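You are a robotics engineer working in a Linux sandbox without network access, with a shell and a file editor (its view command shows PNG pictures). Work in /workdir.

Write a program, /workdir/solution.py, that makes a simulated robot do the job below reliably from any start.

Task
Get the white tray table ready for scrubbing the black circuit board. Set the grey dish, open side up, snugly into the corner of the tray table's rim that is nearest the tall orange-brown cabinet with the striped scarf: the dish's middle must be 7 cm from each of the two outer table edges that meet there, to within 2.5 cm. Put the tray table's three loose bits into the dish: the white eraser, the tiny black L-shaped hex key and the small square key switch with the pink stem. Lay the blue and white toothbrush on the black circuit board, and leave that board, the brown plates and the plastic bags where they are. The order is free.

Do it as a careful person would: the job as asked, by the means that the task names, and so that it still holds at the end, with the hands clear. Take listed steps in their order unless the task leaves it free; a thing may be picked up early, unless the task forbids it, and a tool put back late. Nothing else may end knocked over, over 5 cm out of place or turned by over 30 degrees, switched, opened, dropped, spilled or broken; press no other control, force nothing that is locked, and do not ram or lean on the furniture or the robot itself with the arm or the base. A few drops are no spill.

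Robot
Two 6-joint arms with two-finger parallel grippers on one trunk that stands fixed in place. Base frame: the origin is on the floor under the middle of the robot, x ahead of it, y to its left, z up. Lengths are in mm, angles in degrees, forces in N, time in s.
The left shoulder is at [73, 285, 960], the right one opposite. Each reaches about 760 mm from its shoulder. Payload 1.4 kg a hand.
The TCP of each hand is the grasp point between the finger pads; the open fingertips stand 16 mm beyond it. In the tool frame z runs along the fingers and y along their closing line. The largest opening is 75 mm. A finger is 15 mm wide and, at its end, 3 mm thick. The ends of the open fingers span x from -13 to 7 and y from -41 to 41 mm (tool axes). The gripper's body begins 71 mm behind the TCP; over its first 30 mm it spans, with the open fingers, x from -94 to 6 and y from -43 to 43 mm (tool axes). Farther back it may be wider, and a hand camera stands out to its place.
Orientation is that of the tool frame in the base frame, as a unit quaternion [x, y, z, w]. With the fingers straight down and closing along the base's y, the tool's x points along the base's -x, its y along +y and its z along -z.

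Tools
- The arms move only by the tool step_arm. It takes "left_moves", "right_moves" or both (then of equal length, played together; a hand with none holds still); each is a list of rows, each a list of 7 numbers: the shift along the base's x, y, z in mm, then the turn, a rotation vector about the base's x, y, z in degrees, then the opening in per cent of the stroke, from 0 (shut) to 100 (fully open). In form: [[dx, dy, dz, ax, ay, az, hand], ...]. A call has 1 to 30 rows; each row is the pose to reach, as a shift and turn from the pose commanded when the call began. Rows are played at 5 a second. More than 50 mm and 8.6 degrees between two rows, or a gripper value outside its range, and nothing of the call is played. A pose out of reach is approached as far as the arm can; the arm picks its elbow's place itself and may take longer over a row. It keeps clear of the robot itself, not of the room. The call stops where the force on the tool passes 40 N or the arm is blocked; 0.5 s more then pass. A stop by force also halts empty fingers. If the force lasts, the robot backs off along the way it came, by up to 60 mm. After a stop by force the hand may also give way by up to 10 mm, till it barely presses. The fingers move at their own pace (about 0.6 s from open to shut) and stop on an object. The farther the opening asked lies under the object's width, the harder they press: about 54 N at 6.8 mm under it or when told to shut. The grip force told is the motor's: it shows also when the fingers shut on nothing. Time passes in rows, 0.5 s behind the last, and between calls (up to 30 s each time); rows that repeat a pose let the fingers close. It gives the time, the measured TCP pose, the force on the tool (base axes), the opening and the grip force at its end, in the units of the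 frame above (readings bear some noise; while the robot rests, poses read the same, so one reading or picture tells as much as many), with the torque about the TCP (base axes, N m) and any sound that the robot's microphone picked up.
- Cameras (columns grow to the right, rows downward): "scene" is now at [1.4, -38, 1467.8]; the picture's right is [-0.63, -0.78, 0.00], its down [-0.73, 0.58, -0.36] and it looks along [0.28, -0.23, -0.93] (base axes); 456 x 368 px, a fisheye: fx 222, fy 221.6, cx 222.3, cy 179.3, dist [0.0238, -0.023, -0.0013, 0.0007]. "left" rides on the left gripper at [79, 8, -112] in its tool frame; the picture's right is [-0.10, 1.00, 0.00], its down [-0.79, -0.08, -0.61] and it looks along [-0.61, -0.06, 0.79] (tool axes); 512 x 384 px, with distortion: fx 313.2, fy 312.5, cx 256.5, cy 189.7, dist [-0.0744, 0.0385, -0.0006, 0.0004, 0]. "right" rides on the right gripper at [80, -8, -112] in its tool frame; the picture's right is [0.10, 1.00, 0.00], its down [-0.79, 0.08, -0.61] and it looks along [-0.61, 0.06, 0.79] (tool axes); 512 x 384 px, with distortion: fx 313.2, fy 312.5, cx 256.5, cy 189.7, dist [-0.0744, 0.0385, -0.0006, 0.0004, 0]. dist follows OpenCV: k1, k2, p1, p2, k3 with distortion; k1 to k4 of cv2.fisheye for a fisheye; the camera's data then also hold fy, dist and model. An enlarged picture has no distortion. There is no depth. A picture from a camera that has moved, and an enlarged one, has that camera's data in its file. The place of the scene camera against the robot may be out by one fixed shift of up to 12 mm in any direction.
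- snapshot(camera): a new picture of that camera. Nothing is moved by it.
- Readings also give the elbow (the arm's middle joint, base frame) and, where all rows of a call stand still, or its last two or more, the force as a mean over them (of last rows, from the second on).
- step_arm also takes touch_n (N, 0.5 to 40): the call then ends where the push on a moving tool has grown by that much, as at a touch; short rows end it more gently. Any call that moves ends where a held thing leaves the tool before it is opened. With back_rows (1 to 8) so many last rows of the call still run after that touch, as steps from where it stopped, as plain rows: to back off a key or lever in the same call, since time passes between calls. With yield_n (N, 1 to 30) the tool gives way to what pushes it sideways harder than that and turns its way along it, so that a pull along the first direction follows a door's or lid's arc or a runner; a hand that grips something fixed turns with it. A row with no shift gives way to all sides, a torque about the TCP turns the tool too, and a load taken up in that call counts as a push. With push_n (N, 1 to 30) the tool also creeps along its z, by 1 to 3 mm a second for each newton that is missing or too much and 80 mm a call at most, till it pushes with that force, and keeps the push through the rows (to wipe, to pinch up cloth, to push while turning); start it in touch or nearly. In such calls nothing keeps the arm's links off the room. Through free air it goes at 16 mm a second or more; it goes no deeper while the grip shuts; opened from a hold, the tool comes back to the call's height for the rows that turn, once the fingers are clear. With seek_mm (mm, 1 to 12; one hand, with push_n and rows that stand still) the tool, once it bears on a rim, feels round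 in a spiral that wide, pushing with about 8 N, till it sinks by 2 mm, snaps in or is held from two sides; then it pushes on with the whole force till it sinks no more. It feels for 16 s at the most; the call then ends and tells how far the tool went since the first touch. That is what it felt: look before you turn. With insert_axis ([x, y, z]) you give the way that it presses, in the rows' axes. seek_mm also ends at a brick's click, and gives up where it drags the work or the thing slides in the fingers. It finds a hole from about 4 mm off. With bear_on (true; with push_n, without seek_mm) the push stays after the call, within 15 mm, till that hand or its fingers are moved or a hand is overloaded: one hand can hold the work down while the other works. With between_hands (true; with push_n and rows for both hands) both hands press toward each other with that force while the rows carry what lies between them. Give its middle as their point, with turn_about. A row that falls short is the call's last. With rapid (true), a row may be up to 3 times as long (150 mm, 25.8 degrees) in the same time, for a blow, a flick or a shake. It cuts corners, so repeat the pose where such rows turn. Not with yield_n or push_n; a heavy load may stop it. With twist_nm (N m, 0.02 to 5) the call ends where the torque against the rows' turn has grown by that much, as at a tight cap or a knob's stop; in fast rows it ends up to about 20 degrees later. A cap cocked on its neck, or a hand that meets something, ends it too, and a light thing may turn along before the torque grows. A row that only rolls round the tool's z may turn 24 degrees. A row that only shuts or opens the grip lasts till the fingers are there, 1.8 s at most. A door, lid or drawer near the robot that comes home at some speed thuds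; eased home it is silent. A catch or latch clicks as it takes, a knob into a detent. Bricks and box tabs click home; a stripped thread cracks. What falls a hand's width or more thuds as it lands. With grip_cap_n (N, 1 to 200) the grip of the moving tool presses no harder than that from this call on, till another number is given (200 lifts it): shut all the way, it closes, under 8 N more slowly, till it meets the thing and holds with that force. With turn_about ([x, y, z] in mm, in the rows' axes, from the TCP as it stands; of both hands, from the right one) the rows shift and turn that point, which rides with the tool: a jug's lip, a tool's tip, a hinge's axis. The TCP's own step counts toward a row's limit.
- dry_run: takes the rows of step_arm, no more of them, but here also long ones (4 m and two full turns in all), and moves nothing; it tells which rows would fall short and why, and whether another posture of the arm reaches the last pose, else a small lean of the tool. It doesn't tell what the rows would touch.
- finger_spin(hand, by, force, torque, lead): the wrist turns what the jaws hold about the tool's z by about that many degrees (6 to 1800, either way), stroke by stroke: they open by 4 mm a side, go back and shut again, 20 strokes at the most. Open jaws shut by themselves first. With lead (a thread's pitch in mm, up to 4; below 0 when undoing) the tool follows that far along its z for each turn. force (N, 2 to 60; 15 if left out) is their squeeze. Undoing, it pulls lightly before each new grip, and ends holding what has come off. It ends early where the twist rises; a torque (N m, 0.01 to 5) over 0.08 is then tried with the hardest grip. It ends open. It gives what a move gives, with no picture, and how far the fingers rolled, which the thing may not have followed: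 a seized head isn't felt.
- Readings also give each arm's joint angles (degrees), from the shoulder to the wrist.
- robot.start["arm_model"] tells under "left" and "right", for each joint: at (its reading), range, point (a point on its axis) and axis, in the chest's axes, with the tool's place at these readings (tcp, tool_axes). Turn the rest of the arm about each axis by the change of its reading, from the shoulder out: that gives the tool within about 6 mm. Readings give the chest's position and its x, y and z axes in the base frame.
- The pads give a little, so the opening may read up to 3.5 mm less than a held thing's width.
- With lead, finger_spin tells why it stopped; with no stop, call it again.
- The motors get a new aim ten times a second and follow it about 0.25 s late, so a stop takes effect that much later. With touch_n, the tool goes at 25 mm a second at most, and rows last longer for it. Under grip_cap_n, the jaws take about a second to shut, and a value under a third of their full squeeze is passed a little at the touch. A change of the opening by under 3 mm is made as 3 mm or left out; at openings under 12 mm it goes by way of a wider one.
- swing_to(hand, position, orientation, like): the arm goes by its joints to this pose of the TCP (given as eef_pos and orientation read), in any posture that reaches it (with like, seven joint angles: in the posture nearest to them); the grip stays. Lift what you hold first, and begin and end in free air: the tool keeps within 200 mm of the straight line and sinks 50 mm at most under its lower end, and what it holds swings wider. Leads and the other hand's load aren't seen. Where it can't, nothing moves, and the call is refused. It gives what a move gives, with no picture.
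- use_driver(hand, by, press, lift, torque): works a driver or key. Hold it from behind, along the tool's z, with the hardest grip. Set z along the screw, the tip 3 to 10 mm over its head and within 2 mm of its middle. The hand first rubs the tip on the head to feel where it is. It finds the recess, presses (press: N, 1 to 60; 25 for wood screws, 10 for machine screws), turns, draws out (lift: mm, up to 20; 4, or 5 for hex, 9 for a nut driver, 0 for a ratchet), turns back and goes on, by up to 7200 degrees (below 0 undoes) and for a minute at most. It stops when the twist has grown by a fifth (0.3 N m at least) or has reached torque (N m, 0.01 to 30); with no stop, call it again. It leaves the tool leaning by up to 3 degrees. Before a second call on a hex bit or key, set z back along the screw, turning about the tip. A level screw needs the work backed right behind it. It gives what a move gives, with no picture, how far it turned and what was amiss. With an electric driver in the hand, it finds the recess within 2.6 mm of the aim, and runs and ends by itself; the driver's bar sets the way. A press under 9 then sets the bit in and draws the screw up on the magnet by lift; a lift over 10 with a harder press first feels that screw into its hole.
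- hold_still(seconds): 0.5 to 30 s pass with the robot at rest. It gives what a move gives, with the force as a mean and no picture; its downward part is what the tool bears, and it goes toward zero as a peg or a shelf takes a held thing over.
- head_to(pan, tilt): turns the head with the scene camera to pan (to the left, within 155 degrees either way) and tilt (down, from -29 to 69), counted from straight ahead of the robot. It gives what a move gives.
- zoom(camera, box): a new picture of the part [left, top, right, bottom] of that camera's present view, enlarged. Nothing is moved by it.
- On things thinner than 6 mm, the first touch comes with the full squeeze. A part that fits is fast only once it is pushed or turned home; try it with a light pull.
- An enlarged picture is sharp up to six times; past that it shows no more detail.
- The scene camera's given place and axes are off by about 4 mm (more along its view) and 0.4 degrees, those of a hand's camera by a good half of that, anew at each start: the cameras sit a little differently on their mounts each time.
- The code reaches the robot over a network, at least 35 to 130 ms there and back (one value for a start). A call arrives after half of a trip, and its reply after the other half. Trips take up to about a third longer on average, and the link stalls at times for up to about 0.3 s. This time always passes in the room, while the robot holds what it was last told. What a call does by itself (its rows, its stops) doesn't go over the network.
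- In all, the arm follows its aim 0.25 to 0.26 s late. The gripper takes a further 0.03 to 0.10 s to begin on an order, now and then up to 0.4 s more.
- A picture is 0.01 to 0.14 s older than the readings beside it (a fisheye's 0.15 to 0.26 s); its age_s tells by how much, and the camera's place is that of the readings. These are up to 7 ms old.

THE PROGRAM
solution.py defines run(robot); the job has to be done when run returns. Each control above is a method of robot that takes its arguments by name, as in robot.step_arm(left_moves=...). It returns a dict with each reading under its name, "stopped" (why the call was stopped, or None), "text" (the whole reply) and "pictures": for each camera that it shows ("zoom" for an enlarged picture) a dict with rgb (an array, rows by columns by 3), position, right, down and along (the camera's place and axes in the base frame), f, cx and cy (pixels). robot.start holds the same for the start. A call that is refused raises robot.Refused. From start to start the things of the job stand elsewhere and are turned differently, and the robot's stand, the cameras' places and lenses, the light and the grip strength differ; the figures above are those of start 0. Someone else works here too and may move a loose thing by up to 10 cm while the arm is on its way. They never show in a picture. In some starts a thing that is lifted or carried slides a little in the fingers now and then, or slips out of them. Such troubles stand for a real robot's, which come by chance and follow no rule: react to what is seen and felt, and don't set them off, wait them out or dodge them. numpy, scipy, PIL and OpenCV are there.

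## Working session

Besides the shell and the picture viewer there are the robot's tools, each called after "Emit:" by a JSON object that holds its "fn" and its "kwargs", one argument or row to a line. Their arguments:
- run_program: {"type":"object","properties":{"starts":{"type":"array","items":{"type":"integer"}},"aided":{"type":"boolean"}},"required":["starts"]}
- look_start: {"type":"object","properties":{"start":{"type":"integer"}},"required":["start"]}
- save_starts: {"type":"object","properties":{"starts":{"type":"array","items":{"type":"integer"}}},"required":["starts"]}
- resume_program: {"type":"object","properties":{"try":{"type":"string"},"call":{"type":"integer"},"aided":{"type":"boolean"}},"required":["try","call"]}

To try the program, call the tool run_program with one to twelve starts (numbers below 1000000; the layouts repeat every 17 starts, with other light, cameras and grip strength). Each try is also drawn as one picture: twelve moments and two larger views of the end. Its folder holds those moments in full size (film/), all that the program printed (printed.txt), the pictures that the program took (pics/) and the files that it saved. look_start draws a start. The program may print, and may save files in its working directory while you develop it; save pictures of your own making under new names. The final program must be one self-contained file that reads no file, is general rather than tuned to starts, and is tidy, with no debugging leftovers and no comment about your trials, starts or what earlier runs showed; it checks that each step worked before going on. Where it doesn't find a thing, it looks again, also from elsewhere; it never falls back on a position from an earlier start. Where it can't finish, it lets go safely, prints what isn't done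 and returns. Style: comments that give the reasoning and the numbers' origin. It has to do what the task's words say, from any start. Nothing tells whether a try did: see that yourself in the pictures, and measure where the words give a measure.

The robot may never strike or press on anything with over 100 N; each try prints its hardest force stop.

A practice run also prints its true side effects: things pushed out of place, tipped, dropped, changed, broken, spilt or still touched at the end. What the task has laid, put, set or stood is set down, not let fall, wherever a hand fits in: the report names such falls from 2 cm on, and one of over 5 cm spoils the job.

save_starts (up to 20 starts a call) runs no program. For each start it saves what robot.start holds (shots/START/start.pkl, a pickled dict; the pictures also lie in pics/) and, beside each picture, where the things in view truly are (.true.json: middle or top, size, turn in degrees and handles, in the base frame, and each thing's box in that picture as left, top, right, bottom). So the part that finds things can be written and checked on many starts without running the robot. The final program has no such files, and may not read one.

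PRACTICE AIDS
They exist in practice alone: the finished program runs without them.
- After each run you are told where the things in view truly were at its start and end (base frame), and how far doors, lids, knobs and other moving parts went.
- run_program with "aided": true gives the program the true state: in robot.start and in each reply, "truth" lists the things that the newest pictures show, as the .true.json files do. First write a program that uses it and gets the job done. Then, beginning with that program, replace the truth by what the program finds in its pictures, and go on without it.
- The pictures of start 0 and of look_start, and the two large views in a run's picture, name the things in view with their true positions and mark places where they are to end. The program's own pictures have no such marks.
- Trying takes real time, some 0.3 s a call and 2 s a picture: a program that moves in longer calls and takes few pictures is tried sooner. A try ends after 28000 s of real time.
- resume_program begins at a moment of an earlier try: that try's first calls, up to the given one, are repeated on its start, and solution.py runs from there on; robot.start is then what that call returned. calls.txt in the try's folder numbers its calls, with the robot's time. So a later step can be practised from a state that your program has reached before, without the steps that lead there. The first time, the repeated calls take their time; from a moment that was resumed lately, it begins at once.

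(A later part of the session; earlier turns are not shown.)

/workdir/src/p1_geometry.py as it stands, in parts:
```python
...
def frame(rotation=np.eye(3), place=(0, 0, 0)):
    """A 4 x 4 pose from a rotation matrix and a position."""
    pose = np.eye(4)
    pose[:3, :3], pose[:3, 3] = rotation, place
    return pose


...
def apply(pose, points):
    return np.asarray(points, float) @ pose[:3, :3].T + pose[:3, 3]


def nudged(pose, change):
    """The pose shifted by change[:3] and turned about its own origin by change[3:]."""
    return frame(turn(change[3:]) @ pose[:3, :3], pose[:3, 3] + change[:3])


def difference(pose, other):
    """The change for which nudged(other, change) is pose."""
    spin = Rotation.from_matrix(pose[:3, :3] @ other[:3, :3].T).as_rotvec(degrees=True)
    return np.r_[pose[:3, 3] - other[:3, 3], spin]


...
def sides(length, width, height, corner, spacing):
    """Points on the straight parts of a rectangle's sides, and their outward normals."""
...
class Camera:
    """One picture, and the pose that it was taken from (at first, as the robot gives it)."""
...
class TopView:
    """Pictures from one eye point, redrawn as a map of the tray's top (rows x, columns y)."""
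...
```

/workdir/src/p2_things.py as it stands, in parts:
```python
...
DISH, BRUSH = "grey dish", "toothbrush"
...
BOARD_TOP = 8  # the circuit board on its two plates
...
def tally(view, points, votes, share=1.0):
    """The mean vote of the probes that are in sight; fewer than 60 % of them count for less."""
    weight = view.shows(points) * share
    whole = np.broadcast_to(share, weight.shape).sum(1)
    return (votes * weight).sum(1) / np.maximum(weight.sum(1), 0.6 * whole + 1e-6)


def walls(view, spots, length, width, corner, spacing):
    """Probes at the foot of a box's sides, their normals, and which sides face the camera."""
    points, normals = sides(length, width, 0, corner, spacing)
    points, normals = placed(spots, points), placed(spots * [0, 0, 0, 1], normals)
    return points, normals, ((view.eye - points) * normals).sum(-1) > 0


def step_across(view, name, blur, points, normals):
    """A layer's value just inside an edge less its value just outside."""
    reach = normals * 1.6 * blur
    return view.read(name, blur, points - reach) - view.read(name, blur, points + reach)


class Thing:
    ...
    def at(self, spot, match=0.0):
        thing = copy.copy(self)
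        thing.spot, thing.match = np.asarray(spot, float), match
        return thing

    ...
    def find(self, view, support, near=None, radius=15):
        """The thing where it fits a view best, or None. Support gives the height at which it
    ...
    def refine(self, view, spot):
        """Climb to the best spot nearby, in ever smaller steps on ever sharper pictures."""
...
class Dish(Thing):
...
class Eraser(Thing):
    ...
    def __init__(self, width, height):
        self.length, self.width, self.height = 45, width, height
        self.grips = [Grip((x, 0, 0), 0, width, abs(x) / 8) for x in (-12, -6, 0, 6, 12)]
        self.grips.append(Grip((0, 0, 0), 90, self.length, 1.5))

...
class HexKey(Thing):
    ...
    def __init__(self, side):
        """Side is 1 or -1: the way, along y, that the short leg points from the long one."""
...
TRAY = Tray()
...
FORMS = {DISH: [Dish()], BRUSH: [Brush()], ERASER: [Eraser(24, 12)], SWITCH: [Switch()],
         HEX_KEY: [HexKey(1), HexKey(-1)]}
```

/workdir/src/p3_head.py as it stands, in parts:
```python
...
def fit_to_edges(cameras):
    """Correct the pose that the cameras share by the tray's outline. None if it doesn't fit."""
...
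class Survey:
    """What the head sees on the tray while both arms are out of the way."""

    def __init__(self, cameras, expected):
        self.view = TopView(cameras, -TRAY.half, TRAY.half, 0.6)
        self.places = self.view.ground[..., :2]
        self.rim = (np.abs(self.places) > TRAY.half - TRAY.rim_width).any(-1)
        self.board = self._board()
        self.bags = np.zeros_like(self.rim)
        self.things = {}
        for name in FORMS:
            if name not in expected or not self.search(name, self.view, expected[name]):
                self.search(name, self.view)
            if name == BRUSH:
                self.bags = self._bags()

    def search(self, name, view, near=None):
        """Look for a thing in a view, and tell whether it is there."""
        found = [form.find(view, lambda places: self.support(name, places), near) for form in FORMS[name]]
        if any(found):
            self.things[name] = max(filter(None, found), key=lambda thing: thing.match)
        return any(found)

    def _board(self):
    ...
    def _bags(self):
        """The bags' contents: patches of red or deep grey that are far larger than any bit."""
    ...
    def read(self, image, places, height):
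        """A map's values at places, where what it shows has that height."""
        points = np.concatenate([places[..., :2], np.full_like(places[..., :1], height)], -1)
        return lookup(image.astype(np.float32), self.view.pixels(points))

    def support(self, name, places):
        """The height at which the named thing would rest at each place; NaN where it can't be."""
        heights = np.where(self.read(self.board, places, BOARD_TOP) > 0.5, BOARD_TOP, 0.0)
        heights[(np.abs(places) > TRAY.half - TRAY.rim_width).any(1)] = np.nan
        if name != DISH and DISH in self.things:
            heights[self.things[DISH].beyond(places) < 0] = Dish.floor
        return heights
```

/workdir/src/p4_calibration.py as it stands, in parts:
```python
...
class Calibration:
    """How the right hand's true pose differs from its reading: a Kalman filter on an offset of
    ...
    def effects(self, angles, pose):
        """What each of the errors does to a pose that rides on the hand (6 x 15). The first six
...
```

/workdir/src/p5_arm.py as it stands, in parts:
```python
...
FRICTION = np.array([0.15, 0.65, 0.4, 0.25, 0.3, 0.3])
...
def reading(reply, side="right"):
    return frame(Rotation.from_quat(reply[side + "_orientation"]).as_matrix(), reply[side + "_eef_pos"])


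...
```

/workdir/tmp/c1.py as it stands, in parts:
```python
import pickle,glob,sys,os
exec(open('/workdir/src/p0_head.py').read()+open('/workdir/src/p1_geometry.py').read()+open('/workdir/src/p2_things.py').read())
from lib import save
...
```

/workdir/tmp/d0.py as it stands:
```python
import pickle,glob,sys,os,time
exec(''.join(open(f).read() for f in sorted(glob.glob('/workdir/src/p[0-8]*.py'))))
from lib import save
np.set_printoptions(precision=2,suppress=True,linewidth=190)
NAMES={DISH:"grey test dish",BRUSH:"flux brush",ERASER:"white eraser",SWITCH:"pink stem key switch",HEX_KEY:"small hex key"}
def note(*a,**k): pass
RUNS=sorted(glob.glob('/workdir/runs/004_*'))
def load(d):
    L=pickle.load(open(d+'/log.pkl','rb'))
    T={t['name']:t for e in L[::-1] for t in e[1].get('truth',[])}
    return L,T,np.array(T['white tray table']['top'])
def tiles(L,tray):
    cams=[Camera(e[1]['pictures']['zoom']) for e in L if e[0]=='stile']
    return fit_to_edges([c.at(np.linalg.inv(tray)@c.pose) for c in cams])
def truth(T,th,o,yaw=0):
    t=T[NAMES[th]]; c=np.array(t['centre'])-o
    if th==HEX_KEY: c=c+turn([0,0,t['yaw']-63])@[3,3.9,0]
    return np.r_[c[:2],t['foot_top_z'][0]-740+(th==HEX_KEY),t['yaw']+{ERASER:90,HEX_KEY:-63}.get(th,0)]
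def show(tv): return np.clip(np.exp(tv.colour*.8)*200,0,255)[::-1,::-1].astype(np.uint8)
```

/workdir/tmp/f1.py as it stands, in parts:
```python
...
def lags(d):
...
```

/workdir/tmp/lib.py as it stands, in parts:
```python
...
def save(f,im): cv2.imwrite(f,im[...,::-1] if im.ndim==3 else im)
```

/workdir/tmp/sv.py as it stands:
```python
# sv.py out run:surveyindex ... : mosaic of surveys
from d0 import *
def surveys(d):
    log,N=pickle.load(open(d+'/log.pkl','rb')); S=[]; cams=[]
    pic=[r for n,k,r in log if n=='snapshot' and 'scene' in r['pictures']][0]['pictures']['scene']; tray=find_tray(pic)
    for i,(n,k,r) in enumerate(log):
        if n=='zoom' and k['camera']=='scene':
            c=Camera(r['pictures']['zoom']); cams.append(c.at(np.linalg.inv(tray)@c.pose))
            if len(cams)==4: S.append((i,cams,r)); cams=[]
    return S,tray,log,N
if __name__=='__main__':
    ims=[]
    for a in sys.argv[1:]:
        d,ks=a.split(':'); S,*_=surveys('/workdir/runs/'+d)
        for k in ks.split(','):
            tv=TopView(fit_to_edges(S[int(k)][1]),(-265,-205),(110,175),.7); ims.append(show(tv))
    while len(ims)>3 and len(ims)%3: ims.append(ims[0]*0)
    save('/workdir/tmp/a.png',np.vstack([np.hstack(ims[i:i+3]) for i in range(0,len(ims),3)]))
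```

View /workdir/tmp/a.png

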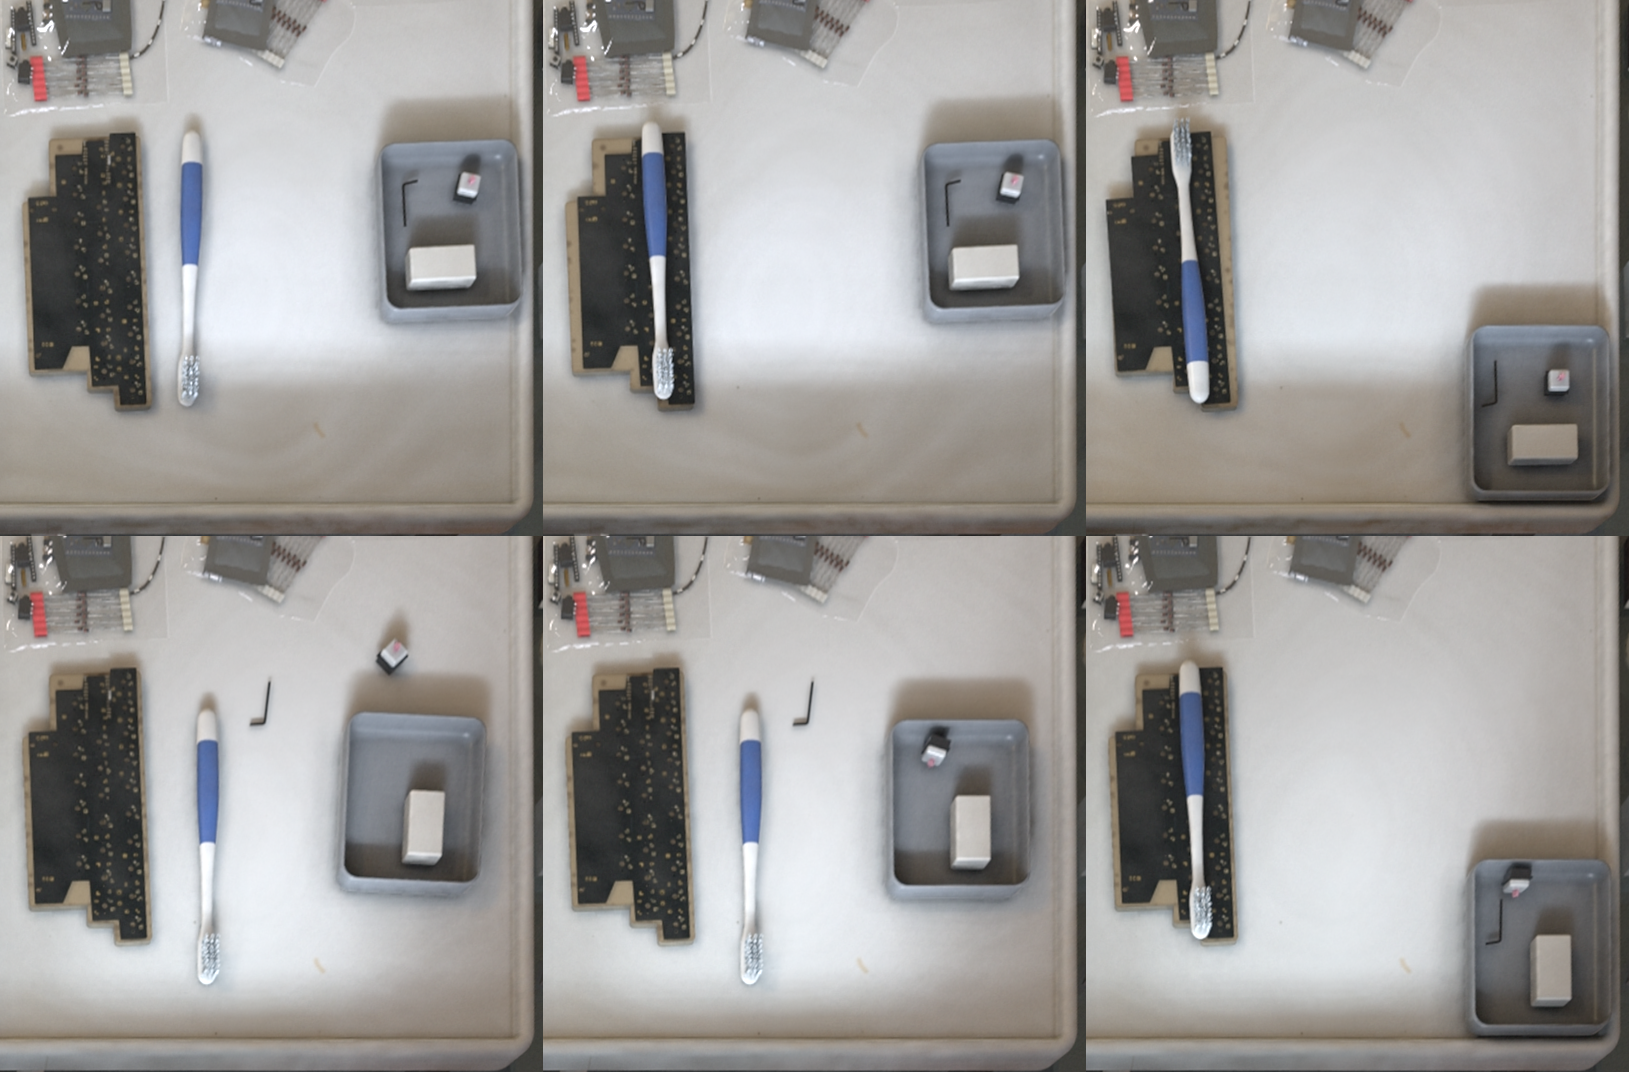

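```bash
cd /workdir/tmp && python - <<'E'
import sys; sys.path.insert(0,'/workdir/tmp')
from f1 import *
A=lags('/workdir/runs/006_start4')
for a in A:
    if 57<=a[0]<=78: print(int(a[0]),a[1:7],a[7:13].round(1),a[14].round(0),a[15:21].round(0))
for d in sorted(glob.glob('/workdir/runs/006_*')+glob.glob('/workdir/runs/005_*')):
    A=lags(d); print(d[-10:],end=' ')
    for j in range(6):
        m=(np.abs(A[:,7+j])>0.8)&(A[:,14]>765)
        for s in (1,-1):
            v=A[m&(np.sign(A[:,7+j])==s),1+j]; print('%+.2f~%.2f'%(np.median(v),np.percentile(v,84)/2-np.percentile(v,16)/2) if len(v) else '-',end=' ')
        print('|',end='')
    print()
E
```

```text
57 [-0.13 -0.41  1.9  -2.01 -0.4  -0.29] [-0.2  4.3 -3.4 -1.6 -0.2 -0.6] 770.0 [ -5.  69.  46.  47.  65. -45.]
58 [ 0.12 -1.16  1.68 -1.03 -0.07 -0.09] [ 0.1 -0.6  2.6 -2.4 -0.4 -0.1] 764.0 [ -5.  68.  49.  44.  65. -45.]
59 [ 0.02 -1.3   0.74  0.08  0.16  0.2 ] [ 0.1 -0.5  1.   0.9  0.5  0.3] 763.0 [ -4.  68.  50.  45.  66. -45.]
60 [ 0.01  0.5   0.28 -0.67 -0.03 -0.18] [-0.2  1.2 -1.8  0.  -0.4 -0.3] 762.0 [ -5.  69.  48.  45.  65. -45.]
61 [ 0.08  0.29  0.96 -0.69  0.4   0.28] [ 0.1  0.2  0.2 -0.9  0.   0.1] 760.0 [ -5.  69.  48.  44.  65. -45.]
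62 [ 0.06 -0.52  0.7  -0.33  0.12 -0.01] [ 0.  -0.2  0.9 -1.   0.4  0.2] 757.0 [ -5.  69.  49.  43.  66. -45.]
63 [ 0.04  0.26  1.38 -0.95 -0.01 -0.15] [ 0.1  0.5 -0.1  0.1 -0.3 -0.2] 753.0 [ -4.  70.  49.  43.  65. -45.]
64 [ 0.11  0.86  1.44 -1.28  0.31 -0.16] [-0.2  0.1  0.1 -0.1  0.   0. ] 752.0 [ -5.  70.  49.  43.  65. -45.]
65 [-0.01  0.82  2.23 -2.23  0.38 -0.17] [ 0.2 -0.1  0.  -0.1  0.   0.1] 752.0 [ -4.  70.  49.  43.  65. -45.]
66 [ 0.02  1.09  2.38 -2.68  0.39 -0.14] [ 0.   0.1 -0.1  0.1  0.   0. ] 752.0 [ -4.  70.  49.  43.  65. -45.]
67 [ 0.04  1.1   2.1  -1.4   0.13 -0.03] [ 0.  -0.1  0.4 -1.4  0.3 -0.1] 752.0 [ -4.  70.  49.  42.  66. -45.]
68 [ 0.06 -2.04  1.19 -0.57  0.06 -0.16] [-0.1 -0.1 -3.7  4.7 -0.1  0.1] 768.0 [ -5.  69.  46.  46.  65. -45.]
69 [ 0.06 -1.61  1.55 -0.91 -0.16 -0.11] [ 0.1 -2.   1.4 -0.7  0.  -0.2] 780.0 [ -4.  67.  47.  46.  65. -45.]
70 [ 0.03 -0.09  1.73 -1.14  0.29  0.31] [ 0.   1.3  0.2 -0.1  0.   0. ] 768.0 [ -4.  69.  47.  46.  65. -45.]
71 [ 0.19 -1.19  0.62 -0.25  0.25  0.28] [  0.3 -11.8  24.6 -12.9   0.6   2. ] 762.0 [ -4.  57.  72.  33.  66. -43.]
72 [ 0.17 -1.19  1.02 -0.76  0.24  0.37] [  0.4 -10.   15.7  -6.9   0.7   1.6] 777.0 [ -4.  47.  88.  26.  67. -42.]
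73 [ 0.14  0.43  0.77 -0.74  0.19  0.33] [ 0.   0.3  0.6 -0.6  0.   0. ] 772.0 [ -4.  47.  88.  25.  67. -42.]
74 [ 0.12 -0.86 -0.36 -0.21  0.14  0.32] [-0.1  0.  -0.2 -0.5  0.   0. ] 774.0 [ -4.  47.  88.  25.  67. -42.]
76 [ 0.14  0.75  0.65 -0.58  0.19  0.36] [ 0.   0.1  0.1 -0.1  0.   0. ] 772.0 [ -4.  47.  88.  25.  67. -42.]
77 [ 0.1   0.64  0.68 -0.39  0.18  0.35] [ 0.1  0.4  0.1 -0.5  0.   0. ] 769.0 [ -4.  48.  88.  24.  67. -42.]
78 [ 0.09  0.94  0.75 -0.31  0.21  0.38] [ 0.   0.   0.1 -0.6  0.   0. ] 768.0 [ -4.  48.  88.  24.  67. -42.]
005_start3 +0.30~0.01 -0.21~0.13 |+0.72~0.16 -0.70~0.24 |+0.22~0.20 -0.47~0.21 |+0.24~0.17 -0.02~0.14 |+0.18~0.00 -0.24~0.05 |+0.35~0.12 -0.32~0.18 |
005_start8 +0.11~0.04 -0.08~0.04 |+0.65~0.23 -0.88~0.26 |+0.17~0.34 -0.60~0.30 |+0.23~0.47 -0.18~0.29 |+0.22~0.18 -0.27~0.04 |+0.16~0.10 -0.35~0.10 |
006_start3 +0.13~0.07 -0.15~0.11 |+0.58~0.11 -0.78~0.31 |-0.01~0.52 -0.40~0.32 |+0.22~0.22 -0.19~0.22 |+0.34~0.12 -0.18~0.12 |+0.23~0.09 -0.22~0.11 |
006_start4 +0.22~0.14 -0.16~0.15 |+0.47~0.44 -0.86~0.38 |+0.29~0.38 -0.21~0.59 |+0.16~0.29 -0.33~0.35 |+0.30~0.17 -0.22~0.14 |+0.41~0.17 -0.31~0.15 |
006_start8 +0.19~0.13 -0.22~0.14 |+0.60~0.22 -0.92~0.39 |+0.28~0.37 -0.36~0.44 |+0.19~0.28 -0.27~0.29 |+0.33~0.16 -0.15~0.19 |+0.32~0.22 -0.30~0.13 |
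```

```bash
cd /workdir/tmp && cat > f2.py <<'E'
from d0 import *
def seq(d):
    log,N=pickle.load(open(d+'/log.pkl','rb')); st=log[0][2]
    chest=frame(np.transpose(st['chest axes']),st['chest position']); cal=Calibration(st['arm_model']['right'],chest)
    aim=reading(st); prev=np.array(st['right_joint angles']); out=[]
    for i,(n,k,r) in enumerate(log):
        if n!='step_arm': continue
        aim=nudged(aim,np.array(k['right_moves'][-1][:6]))
        if r['stopped']: aim=reading(r)
        q=np.array(r['right_joint angles']); J=cal.effects(q,reading(r))[:,:6]; gap=difference(aim,reading(r))
        out.append(dict(i=i,J=J,gap=gap,lead=np.linalg.solve(J,gap),dq=np.delete(q-prev,2),z=apply(reading(r),[0,0,16])[2],q=np.delete(q,2),f=r['right_ft_force'])); prev=q
    return out
S=[seq(d) for d in sys.argv[1:]]
for name,F in (('a',FRICTION),('b',np.array([.17,.75,.35,.22,.25,.3])),('c',np.array([.17,.75,.2,.2,.25,.3]))):
  for model in ('old','nominal','play','none'):
    E=[]
    for s in S:
        slack=np.zeros(6)
        for a,b in zip(s,s[1:]):
            way=np.sign(b['dq'])*(np.abs(b['dq'])>0.15)
            if model=='old': d=np.where(way!=0,way*np.maximum(F,way*a['lead'])-a['lead'],b['lead']-a['lead'])
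            if model=='nominal': d=np.where(way!=0,way*F-a['lead'],b['lead']-a['lead'])
            if model=='play': d=np.where(way!=0,way*F-slack,b['lead']-a['lead'])
            if model=='none': d=np.zeros(6)
            e=a['gap']+a['J']@d-b['gap']
            if 760<b['z']<810 and 760<a['z']<810 and np.abs(b['dq']).max()>0.5: E.append(np.r_[e[:3],np.abs(b['dq']).max()])
            slack=np.where(np.abs(b['dq'])>0.3,np.sign(b['dq'])*F,np.clip(slack+b['lead']-a['lead'],-F,F))
    E=np.array(E)
    print(name,model,*[(int(m.sum()),np.sqrt((E[m,:3]**2).mean(0)).round(1),E[m,2].min().round(1),E[m,2].max().round(1)) for m in (E[:,3]<3,E[:,3]>=3)])
E
python f2.py /workdir/runs/00[56]_start*
```

```text
a old (49, array([1.7, 0.8, 2.1]), np.float64(-6.3), np.float64(2.4)) (43, array([1.4, 0.9, 1.9]), np.float64(-5.7), np.float64(5.8))
a nominal (49, array([1.4, 0.8, 1.9]), np.float64(-6.3), np.float64(2.1)) (43, array([1.2, 0.8, 1.7]), np.float64(-4.8), np.float64(3.6))
a play (49, array([2.3, 0.9, 2.4]), np.float64(-7.5), np.float64(5.3)) (43, array([2.5, 1.2, 2.4]), np.float64(-7.0), np.float64(6.8))
a none (49, array([3.2, 1.3, 6.7]), np.float64(-14.3), np.float64(15.9)) (43, array([3.4, 2.1, 7.3]), np.float64(-13.9), np.float64(16.3))
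b old (49, array([1.7, 0.9, 2. ]), np.float64(-5.2), np.float64(3.2)) (43, array([1.4, 0.9, 1.9]), np.float64(-4.9), np.float64(6.1))
b nominal (49, array([1.3, 0.8, 1.9]), np.float64(-5.2), np.float64(3.2)) (43, array([1.1, 0.8, 1.6]), np.float64(-3.9), np.float64(4.7))
b play (49, array([2.2, 0.9, 2.1]), np.float64(-5.2), np.float64(4.8)) (43, array([2.3, 1.2, 2.1]), np.float64(-5.1), np.float64(6.0))
b none (49, array([3.2, 1.3, 6.7]), np.float64(-14.3), np.float64(15.9)) (43, array([3.4, 2.1, 7.3]), np.float64(-13.9), np.float64(16.3))
c old (49, array([1.7, 0.9, 1.9]), np.float64(-4.5), np.float64(3.8)) (43, array([1.5, 0.9, 1.9]), np.float64(-4.9), np.float64(6.8))
c nominal (49, array([1.2, 0.7, 1.7]), np.float64(-4.5), np.float64(3.8)) (43, array([1.3, 0.9, 1.6]), np.float64(-3.3), np.float64(5.5))
c play (49, array([2.1, 0.9, 1.9]), np.float64(-3.7), np.float64(6.1)) (43, array([2.2, 1.2, 2.2]), np.float64(-4.1), np.float64(7.6))
c none (49, array([3.2, 1.3, 6.7]), np.float64(-14.3), np.float64(15.9)) (43, array([3.4, 2.1, 7.3]), np.float64(-13.9), np.float64(16.3))
```

```bash
cd /workdir/tmp && cat > g1.py <<'E'
from sv import *
def parts(self,view,spots,blur):
    points, normals, facing = walls(view, spots, self.length, self.width, 12, 10)
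    top = points + [0, 0, self.height - 1.5]
    outline = np.where(facing[..., None], points, top)
    step = step_across(view, "colour", blur, outline, normals)
    contrast = np.hypot(step.mean(-1), 3 * np.maximum(step[..., 2] - step[..., 0], 0))
    lip = top - normals * self.wall
    shade = -step_across(view, "light", blur, lip, normals)
    inner = top - normals * 14
    level = view.read("light", blur, inner)
    darker = np.tanh((view.read("light", blur, outline + normals * 14) - level) / 0.25)
    busy=(1 - view.read("busy", 3, inner) / 0.04).clip(-1,1)
    ways = sides(self.length, self.width, 0, 12, 10)[1]
    per=lambda v: np.array([v[0][(ways==w).all(1)].mean() for w in np.unique(ways,axis=0)])
    return per(np.tanh(contrast/.15)),per(np.tanh(shade/.25)),per(darker),per(busy)
for d in ('006_start3','006_start4','006_start8'):
    S,tray,log,N=surveys('/workdir/runs/'+d)
    for i,cams,r in S[1:]:
        tv=TopView(fit_to_edges(cams),-TRAY.half,TRAY.half,.6); T={t['name']:t for n,k,rr in log[:i+1] for t in rr.get('truth',[])}
        sp=truth(T,DISH,np.array(T['white tray table']['top'])); D=Dish(); f=D.refine(tv,sp)
        print(d,i,(f.spot-sp).round(1),round(f.match,2),*parts(D,tv,f.spot[None],.5))
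E
python g1.py
```

```text
006_start3 22 [-0.9  0.   0.   0.9] 0.75 [0.62 0.95 0.5  0.99] [0.99 0.37 0.98 0.16] [1.   0.92 0.99 0.06] [0.74 0.55 0.66 0.63]
006_start3 52 [-1.2  0.   0.   1. ] 0.59 [0.64 0.94 0.51 0.99] [0.98 0.34 0.98 0.16] [ 1.   -0.5   0.99  0.05] [-0.45  0.57  0.28  0.61]
006_start3 87 [-0.9  0.   0.   1. ] 0.58 [0.65 0.97 0.55 0.99] [0.99 0.39 0.98 0.17] [ 1.   -0.71  0.99  0.34] [-0.46  0.56  0.22  0.35]
006_start3 115 [-0.3  0.   0.   0. ] 0.51 [0.64 0.87 0.53 1.  ] [0.99 0.39 0.96 0.18] [ 1.   -0.99  0.99  0.29] [-0.49  0.61 -0.29  0.36]
006_start3 146 [-0.3  0.   0.   0.5] 0.51 [0.62 0.89 0.52 1.  ] [0.99 0.37 0.97 0.19] [ 1.   -0.99  0.99  0.29] [-0.46  0.61 -0.31  0.36]
006_start4 22 [-0.   0.4  0.   0.5] 0.67 [0.63 0.53 0.62 1.  ] [1.   0.34 0.86 0.17] [ 1.    0.88  0.97 -0.63] [0.76 0.68 0.72 0.56]
006_start4 53 [0.6 1.2 0.  0.5] 0.63 [0.62 0.63 0.59 1.  ] [1.   0.28 0.81 0.17] [ 1.    0.91  0.98 -0.56] [-0.06  0.65  0.71  0.54]
006_start4 90 [-0.7  0.   0.   0.4] 0.66 [0.64 0.73 0.57 0.97] [0.98 0.39 0.9  0.33] [1.   0.93 0.99 0.13] [-0.02  0.6   0.71 -0.04]
006_start4 120 [0.6 0.7 0.  0. ] 0.65 [0.61 0.74 0.56 1.  ] [1.   0.36 0.92 0.37] [ 1.    0.83  0.99 -0.06] [-0.02  0.62  0.51 -0.01]
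006_start4 149 [0.3 0.7 0.  0. ] 0.65 [0.63 0.73 0.57 1.  ] [0.99 0.36 0.92 0.35] [ 1.    0.85  0.99 -0.05] [-0.    0.64  0.51 -0.  ]
006_start4 179 [-0.3 -0.5  0.   0. ] 0.61 [1.   0.74 0.61 1.  ] [0.97 0.4  0.9  0.34] [ 0.99 -0.71  0.99  0.33] [-0.05  0.39  0.35  0.01]
006_start8 22 [-0.9  0.3  0.   0. ] 0.7 [1.   0.52 0.6  0.6 ] [0.15 0.94 0.37 0.99] [-0.14  0.98  0.92  1.  ] [0.59 0.71 0.62 0.73]
006_start8 55 [-0.6  0.   0.   0.5] 0.63 [1.   0.47 0.56 0.66] [0.16 0.94 0.4  0.99] [-0.21  0.99  0.94  1.  ] [ 0.62  0.72  0.52 -0.3 ]
006_start8 88 [-0.9  1.9  0.  -0.4] 0.62 [1.   0.47 0.7  0.62] [0.16 0.78 0.26 0.98] [0.14 0.99 0.95 1.  ] [ 0.49  0.66  0.46 -0.35]
006_start8 118 [-0.9 -0.2  0.   0.4] 0.62 [1.   0.44 0.65 0.65] [0.18 0.93 0.44 0.98] [0.08 0.99 0.97 1.  ] [ 0.49  0.37  0.53 -0.31]
006_start8 148 [-0.9  0.1  0.  -0.4] 0.61 [1.   0.45 0.62 0.65] [0.18 0.93 0.4  0.98] [0.08 0.99 0.97 1.  ] [ 0.5   0.36  0.53 -0.29]
006_start8 179 [-1.2 -0.3  0.   0. ] 0.63 [1.   0.5  0.88 1.  ] [0.21 0.97 0.5  0.89] [ 0.43  0.99 -0.62  0.84] [0.51 0.11 0.15 0.22]
```

```bash
cd /workdir/tmp && cat > mk.py <<'E'
# cache of head mosaics with truth: list of (label, cameras, T)
from sv import *
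out=[]
for d in RUNS:
    L,T,o=load(d); pic=[e[1] for e in L if 'pictures' in e[1] and 'scene' in e[1]['pictures']]
    tray=frame(place=o); cams=tiles(L,tray)
    T0={t['name']:t for e in L[::-1] if e[0] in('stile',) for t in e[1].get('truth',[])}
    out.append((d[-11:],cams,{**T,**T0}))
for d in sorted(glob.glob('/workdir/runs/006_*')):
    S,tray,log,N=surveys(d)
    for i,cams,r in S[2:]:
        out.append((d[-10:]+':%d'%i,fit_to_edges(cams),{t['name']:t for n,k,rr in log[:i+1] for t in rr.get('truth',[])}))
pickle.dump([(l,[(c.data,c.pose) for c in cams],T) for l,cams,T in out],open('mos.pkl','wb')); print(len(out))
E
python mk.py; cat > g2.py <<'E'
from d0 import *
M=pickle.load(open('mos.pkl','rb'))
class D2(Dish):
    def score(self, view, spots, blur):
        points, normals, facing = walls(view, spots, self.length, self.width, 12, 10)
        top = points + [0, 0, self.height - 1.5]
        outline = np.where(facing[..., None], points, top)
        step = step_across(view, "colour", blur, outline, normals)
        contrast = np.hypot(step.mean(-1), 3 * np.maximum(step[..., 2] - step[..., 0], 0))
        lip = top - normals * self.wall
        shade = -step_across(view, "light", blur, lip, normals)
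        edge = tally(view, np.hstack([outline, lip]), np.tanh(np.hstack([contrast / 0.15, shade / 0.25])),
                     np.hstack([np.ones(facing.shape), facing]))
        inner = top - normals * 8
        level = view.read("light", blur, inner)
        grey = np.minimum(np.tanh((-0.1 - level) / 0.2), 1.5 - view.read("busy", 2, inner) / 0.04).clip(-1,1)
        return 0.75 * edge + 0.25 * tally(view, inner, grey)
for l,cs,T in M:
    tv=TopView([Camera(d).at(p) for d,p in cs],-TRAY.half,TRAY.half,.6); sp=truth(T,DISH,np.array(T['white tray table']['top'])); print(l,end=' ')
    for D in (Dish(),D2()):
        D.enough=0; f=D.find(tv,lambda p:np.zeros(len(p)))
        g=D.find(tv,lambda p:np.where(np.abs(p-sp[:2]).max(1)>35,0,np.nan))
        print((f.spot-sp)[:2].round(1),round(f.match,2),'false',round(g.match,2),(g.spot-sp)[:2].round(0),end=' | ')
    print()
E
python g2.py
```

```text
26
/004_start1 [-0.3  0.2] 0.61 false 0.34 [33.  0.] | [0.1 0.2] 0.82 false 0.57 [33.  0.] | 
004_start10 [-0.5 -0. ] 0.73 false 0.42 [36.  2.] | [ 0.1 -0.4] 0.81 false 0.62 [36.  2.] | 
004_start14 [-0.9  0. ] 0.66 false 0.4 [29. -0.] | [ 0.1 -0.1] 0.77 false 0.61 [-127.  248.] | 
004_start15 [-0.3  0.1] 0.69 false 0.43 [29.  0.] | [0.8 0.1] 0.77 false 0.56 [30.  0.] | 
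004_start16 [-0.8  1.3] 0.7 false 0.43 [31. -1.] | [-0.   1.3] 0.78 false 0.57 [-115.  246.] | 
004_start19 [-0.2  1.5] 0.69 false 0.37 [29. -1.] | [0.8 1.5] 0.81 false 0.52 [29. -1.] | 
/004_start3 [-0.7 -0. ] 0.76 false 0.45 [28.  3.] | [-0.3 -0.1] 0.83 false 0.58 [28.  3.] | 
/004_start4 [0.3 0.6] 0.66 false 0.44 [34. -1.] | [1.  0.3] 0.75 false 0.57 [34. -1.] | 
/004_start5 [-0.4  0.8] 0.71 false 0.43 [30.  0.] | [-0.1 -0.1] 0.79 false 0.59 [-164.  251.] | 
/004_start7 [-1.1  0.2] 0.71 false 0.46 [29.  1.] | [-0.7  0.2] 0.79 false 0.59 [29.  1.] | 
/004_start8 [-0.9  0.2] 0.7 false 0.43 [33.  0.] | [-0.6  0.1] 0.77 false 0.55 [33.  0.] | 
/004_start9 [-0.3  1.1] 0.7 false 0.44 [30. -1.] | [0.1 1.1] 0.79 false 0.58 [-151.  249.] | 
006_start3:52 [-1. -0.] 0.59 false 0.43 [39.  3.] | [-0.7 -0.4] 0.82 false 0.6 [-147.  261.] | 
006_start3:87 [-1.  0.] 0.58 false 0.42 [40.  4.] | [-0.4 -0.3] 0.83 false 0.6 [-147.  262.] | 
006_start3:115 [-0.4  0.1] 0.51 false 0.36 [ 34. -21.] | [-0.  -0.2] 0.81 false 0.6 [-146.  264.] | 
006_start3:146 [-0.4  0.1] 0.51 false 0.37 [ 34. -21.] | [ 0.3 -0.2] 0.81 false 0.6 [-146.  263.] | 
006_start4:53 [0.7 1.3] 0.63 false 0.45 [30. -1.] | [1.1 0.9] 0.75 false 0.55 [30. -1.] | 
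006_start4:90 [-0.4  0.1] 0.66 false 0.44 [30. -0.] | [-0.1 -0.2] 0.76 false 0.57 [29.  0.] | 
006_start4:120 [0.5 0.6] 0.65 false 0.46 [28.  0.] | [1.1 0.5] 0.76 false 0.6 [28.  1.] | 
006_start4:149 [0.5 0.6] 0.65 false 0.47 [30.  1.] | [1.1 0.5] 0.77 false 0.59 [30.  0.] | 
006_start4:179 [-0.2 -0.4] 0.61 false 0.39 [ -1. -52.] | [ 0.1 -0.5] 0.81 false 0.56 [-29.  -1.] | 
006_start8:55 [-0.7  0.1] 0.63 false 0.4 [44. -0.] | [ 0.  -0.2] 0.76 false 0.59 [-159.  250.] | 
006_start8:88 [-0.8  1.8] 0.62 false 0.43 [29.  1.] | [-0.4  0.8] 0.75 false 0.59 [-162.  251.] | 
006_start8:118 [-0.9  0.1] 0.61 false 0.36 [35. -9.] | [-0.5 -0.3] 0.76 false 0.59 [-163.  254.] | 
006_start8:148 [-0.9  0.1] 0.61 false 0.35 [ 36. -27.] | [-0.5 -0.3] 0.76 false 0.54 [-163.  254.] | 
006_start8:179 [-1.3 -0.3] 0.63 false 0.37 [-42.  -1.] | [-1.  -0.4] 0.81 false 0.57 [ 35. -10.] | 
```

```bash
cd /workdir && python - <<'E'
import re
def sub(f,a,b):
    s=open('src/'+f).read(); assert s.count(a)==1,(f,a,s.count(a)); open('src/'+f,'w').write(s.replace(a,b))
sub('p2_things.py','''        inner = top - normals * 14
        level = view.read("light", blur, inner)
        darker = np.tanh((view.read("light", blur, outline + normals * 14) - level) / 0.25)
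        grey = tally(view, inner, np.minimum(darker, 1 - view.read("busy", 3, inner) / 0.04).clip(-1, 1))
        return 0.75 * edge + 0.25 * grey
''','''        # Along its sides the bottom is a plain grey, between the tray's white and the board's black.
        inner = top - normals * 8
        grey = np.minimum(np.tanh((0.85 - np.abs(view.read("light", blur, inner) + 0.95)) / 0.2),
                          1.5 - view.read("busy", 2, inner) / 0.04)
        return 0.75 * edge + 0.25 * tally(view, inner, grey.clip(-1, 1))
''')
sub('p3_head.py','''    def __init__(self, cameras, expected):
''','''    def __init__(self, cameras, expected, bags=None):
''')
sub('p3_head.py','''        self.bags = np.zeros_like(self.rim)
        self.things = {}
        for name in FORMS:
            if name not in expected or not self.search(name, self.view, expected[name]):
                self.search(name, self.view)
            if name == BRUSH:
                self.bags = self._bags()

    def search(self, name, view, near=None):
        """Look for a thing in a view, and tell whether it is there."""
        found = [form.find(view, lambda places: self.support(name, places), near) for form in FORMS[name]]
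        if any(found):
            self.things[name] = max(filter(None, found), key=lambda thing: thing.match)
        return any(found)
''','''        self.bags = np.zeros_like(self.rim) if bags is None else bags
        self.things = {}
        for name in FORMS:
            self.search(name, self.view, expected.get(name))
            if name == BRUSH and bags is None:  # with the two large things known, the rest are bags
                self.bags = self._bags()

    def search(self, name, view, expected):
        """Look for a thing all over a view, and with more care where it is expected."""
        found = [form.find(view, lambda places: self.support(name, places), near)
                 for form in FORMS[name] for near in ([None] if expected is None else [None, expected])]
        if any(found):
            self.things[name] = max(filter(None, found), key=lambda thing: thing.match)
''')
sub('p3_head.py','''        if name != DISH and DISH in self.things:
''','''        heights[self.read(self.bags, places, BOARD_TOP) > 0.5] = np.nan  # one holds a spare switch
        if name != DISH and DISH in self.things:
''')
E
cd tmp; cat > g3.py <<'E'
from d0 import *
M=pickle.load(open('mos.pkl','rb')); ims=[]
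for l,cs,T in M[:12]+M[15::5]:
    t0=time.time(); S=Survey([Camera(d).at(p) for d,p in cs],{}); t0=time.time()-t0; o=np.array(T['white tray table']['top']); print(l[-11:],'%.1fs'%t0,end=' ')
    for n in FORMS:
        sp=truth(T,n,o); f=S.things.get(n); best=None
        for D in FORMS[n]:
            D=copy.copy(D); D.enough=-1
            g=D.find(S.view,lambda p:np.where(np.abs(p-sp[:2]).max(1)>(100 if n in(DISH,BRUSH) else 25),S.support(n,p),np.nan))
            if g and (not best or g.match>best.match): best=g
        print(n[-5:],f and '%.0f %.2f'%(np.linalg.norm((f.spot-sp)[:2]),f.match),best and 'F%.2f'%best.match,best and best.spot[:2].astype(int),end='|')
    print()
    im=show(S.view).copy(); cv2.drawContours(im,cv2.findContours(S.bags[::-1,::-1].astype(np.uint8).copy(),cv2.RETR_LIST,cv2.CHAIN_APPROX_NONE)[0],-1,(0,255,0),1); ims.append(im[:430])
save('a.png',np.vstack([np.hstack(ims[0:2]),np.hstack(ims[4:6])]))
E
python g3.py
```

```text
/004_start1 6.7s  dish 0 0.82 F0.56 [-204  131]|brush 1 0.86 None None|raser 2 0.86 F0.35 [ 24 109]|witch 0 0.98 F0.42 [150 -71]|x key 1 0.94 F0.51 [111  54]|
004_start10 8.5s  dish 0 0.81 F0.58 [-203  131]|brush 1 0.82 None None|raser 1 0.82 F0.41 [ 24 108]|witch 1 0.88 F0.43 [149 -72]|x key 1 0.89 F0.48 [112  53]|
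004_start14 6.4s  dish 0 0.77 F0.61 [-204  129]|brush 1 0.91 None None|raser 1 0.78 F0.38 [-141  167]|witch 0 0.97 F0.48 [-106  -73]|x key 0 0.90 F0.50 [111  54]|
004_start15 6.1s  dish 1 0.77 F0.49 [ 70 138]|brush 1 0.87 None None|raser 1 0.67 F0.42 [-105    4]|witch 1 0.98 F0.44 [172 -72]|x key 1 0.94 F0.50 [-33  -8]|
004_start16 7.3s  dish 1 0.78 F0.57 [-204  132]|brush 3 0.83 None None|raser 2 0.82 F0.41 [ 25 112]|witch 0 0.98 F0.46 [150 -71]|x key 1 0.95 F0.49 [111  54]|
004_start19 6.6s  dish 2 0.81 F0.47 [ 70 138]|brush 0 0.86 None None|raser 1 0.77 F0.44 [ 23 122]|witch 1 0.96 F0.44 [171 -72]|x key 2 0.95 F0.51 [111  54]|
/004_start3 6.2s  dish 0 0.83 F0.57 [-204  130]|brush 1 0.86 None None|raser 1 0.86 F0.41 [-99  58]|witch 0 0.97 F0.42 [162 -72]|x key 1 0.93 F0.49 [112  54]|
/004_start4 7.6s  dish 1 0.75 F0.47 [ 69 139]|brush 0 0.86 None None|raser 1 0.72 F0.43 [ 23 110]|witch 1 0.97 F0.43 [162 -72]|x key 1 0.89 F0.54 [111  54]|
/004_start5 6.9s  dish 0 0.79 F0.59 [-204  131]|brush 1 0.92 None None|raser 1 0.75 F0.44 [ 24 123]|witch 0 0.98 F0.43 [171 -72]|x key 1 0.95 F0.50 [112  54]|
/004_start7 9.4s  dish 1 0.79 F0.58 [-204  131]|brush 1 0.91 None None|raser 1 0.86 F0.40 [ 22 111]|witch 0 0.98 F0.45 [149 -71]|x key 1 0.89 F0.50 [111  54]|
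/004_start8 8.4s  dish 1 0.77 F0.54 [-204  -17]|brush 4 0.76 None None|raser 2 0.80 F0.43 [ 28 121]|witch 0 0.97 F0.45 [149 -71]|x key 1 0.88 F0.50 [111  54]|
/004_start9 9.0s  dish 1 0.79 F0.58 [-204  130]|brush 0 0.87 None None|raser 1 0.82 F0.45 [ 24 122]|witch 0 0.99 F0.44 [153 -73]|x key 1 0.98 F0.52 [111  54]|
_start3:146 8.3s  dish 0 0.81 F0.60 [-204  129]|brush 1 0.80 None None|raser 2 0.74 F0.50 [ -22 -125]|witch 1 0.95 F0.43 [171 -72]|x key 1 0.85 F0.50 [112  53]|
_start4:179 9.6s  dish 1 0.80 F0.51 [ 186 -129]|brush 1 0.77 None None|raser 1 0.78 F0.50 [-204 -112]|witch None F0.41 [145 -70]|x key 0 0.82 F0.51 [112  53]|
_start8:179 9.1s  dish 1 0.80 F0.57 [-204  128]|brush 1 0.76 None None|raser 2 0.75 F0.49 [-138 -122]|witch 1 0.93 F0.42 [172 -72]|x key 1 0.85 F0.48 [111  53]|
```

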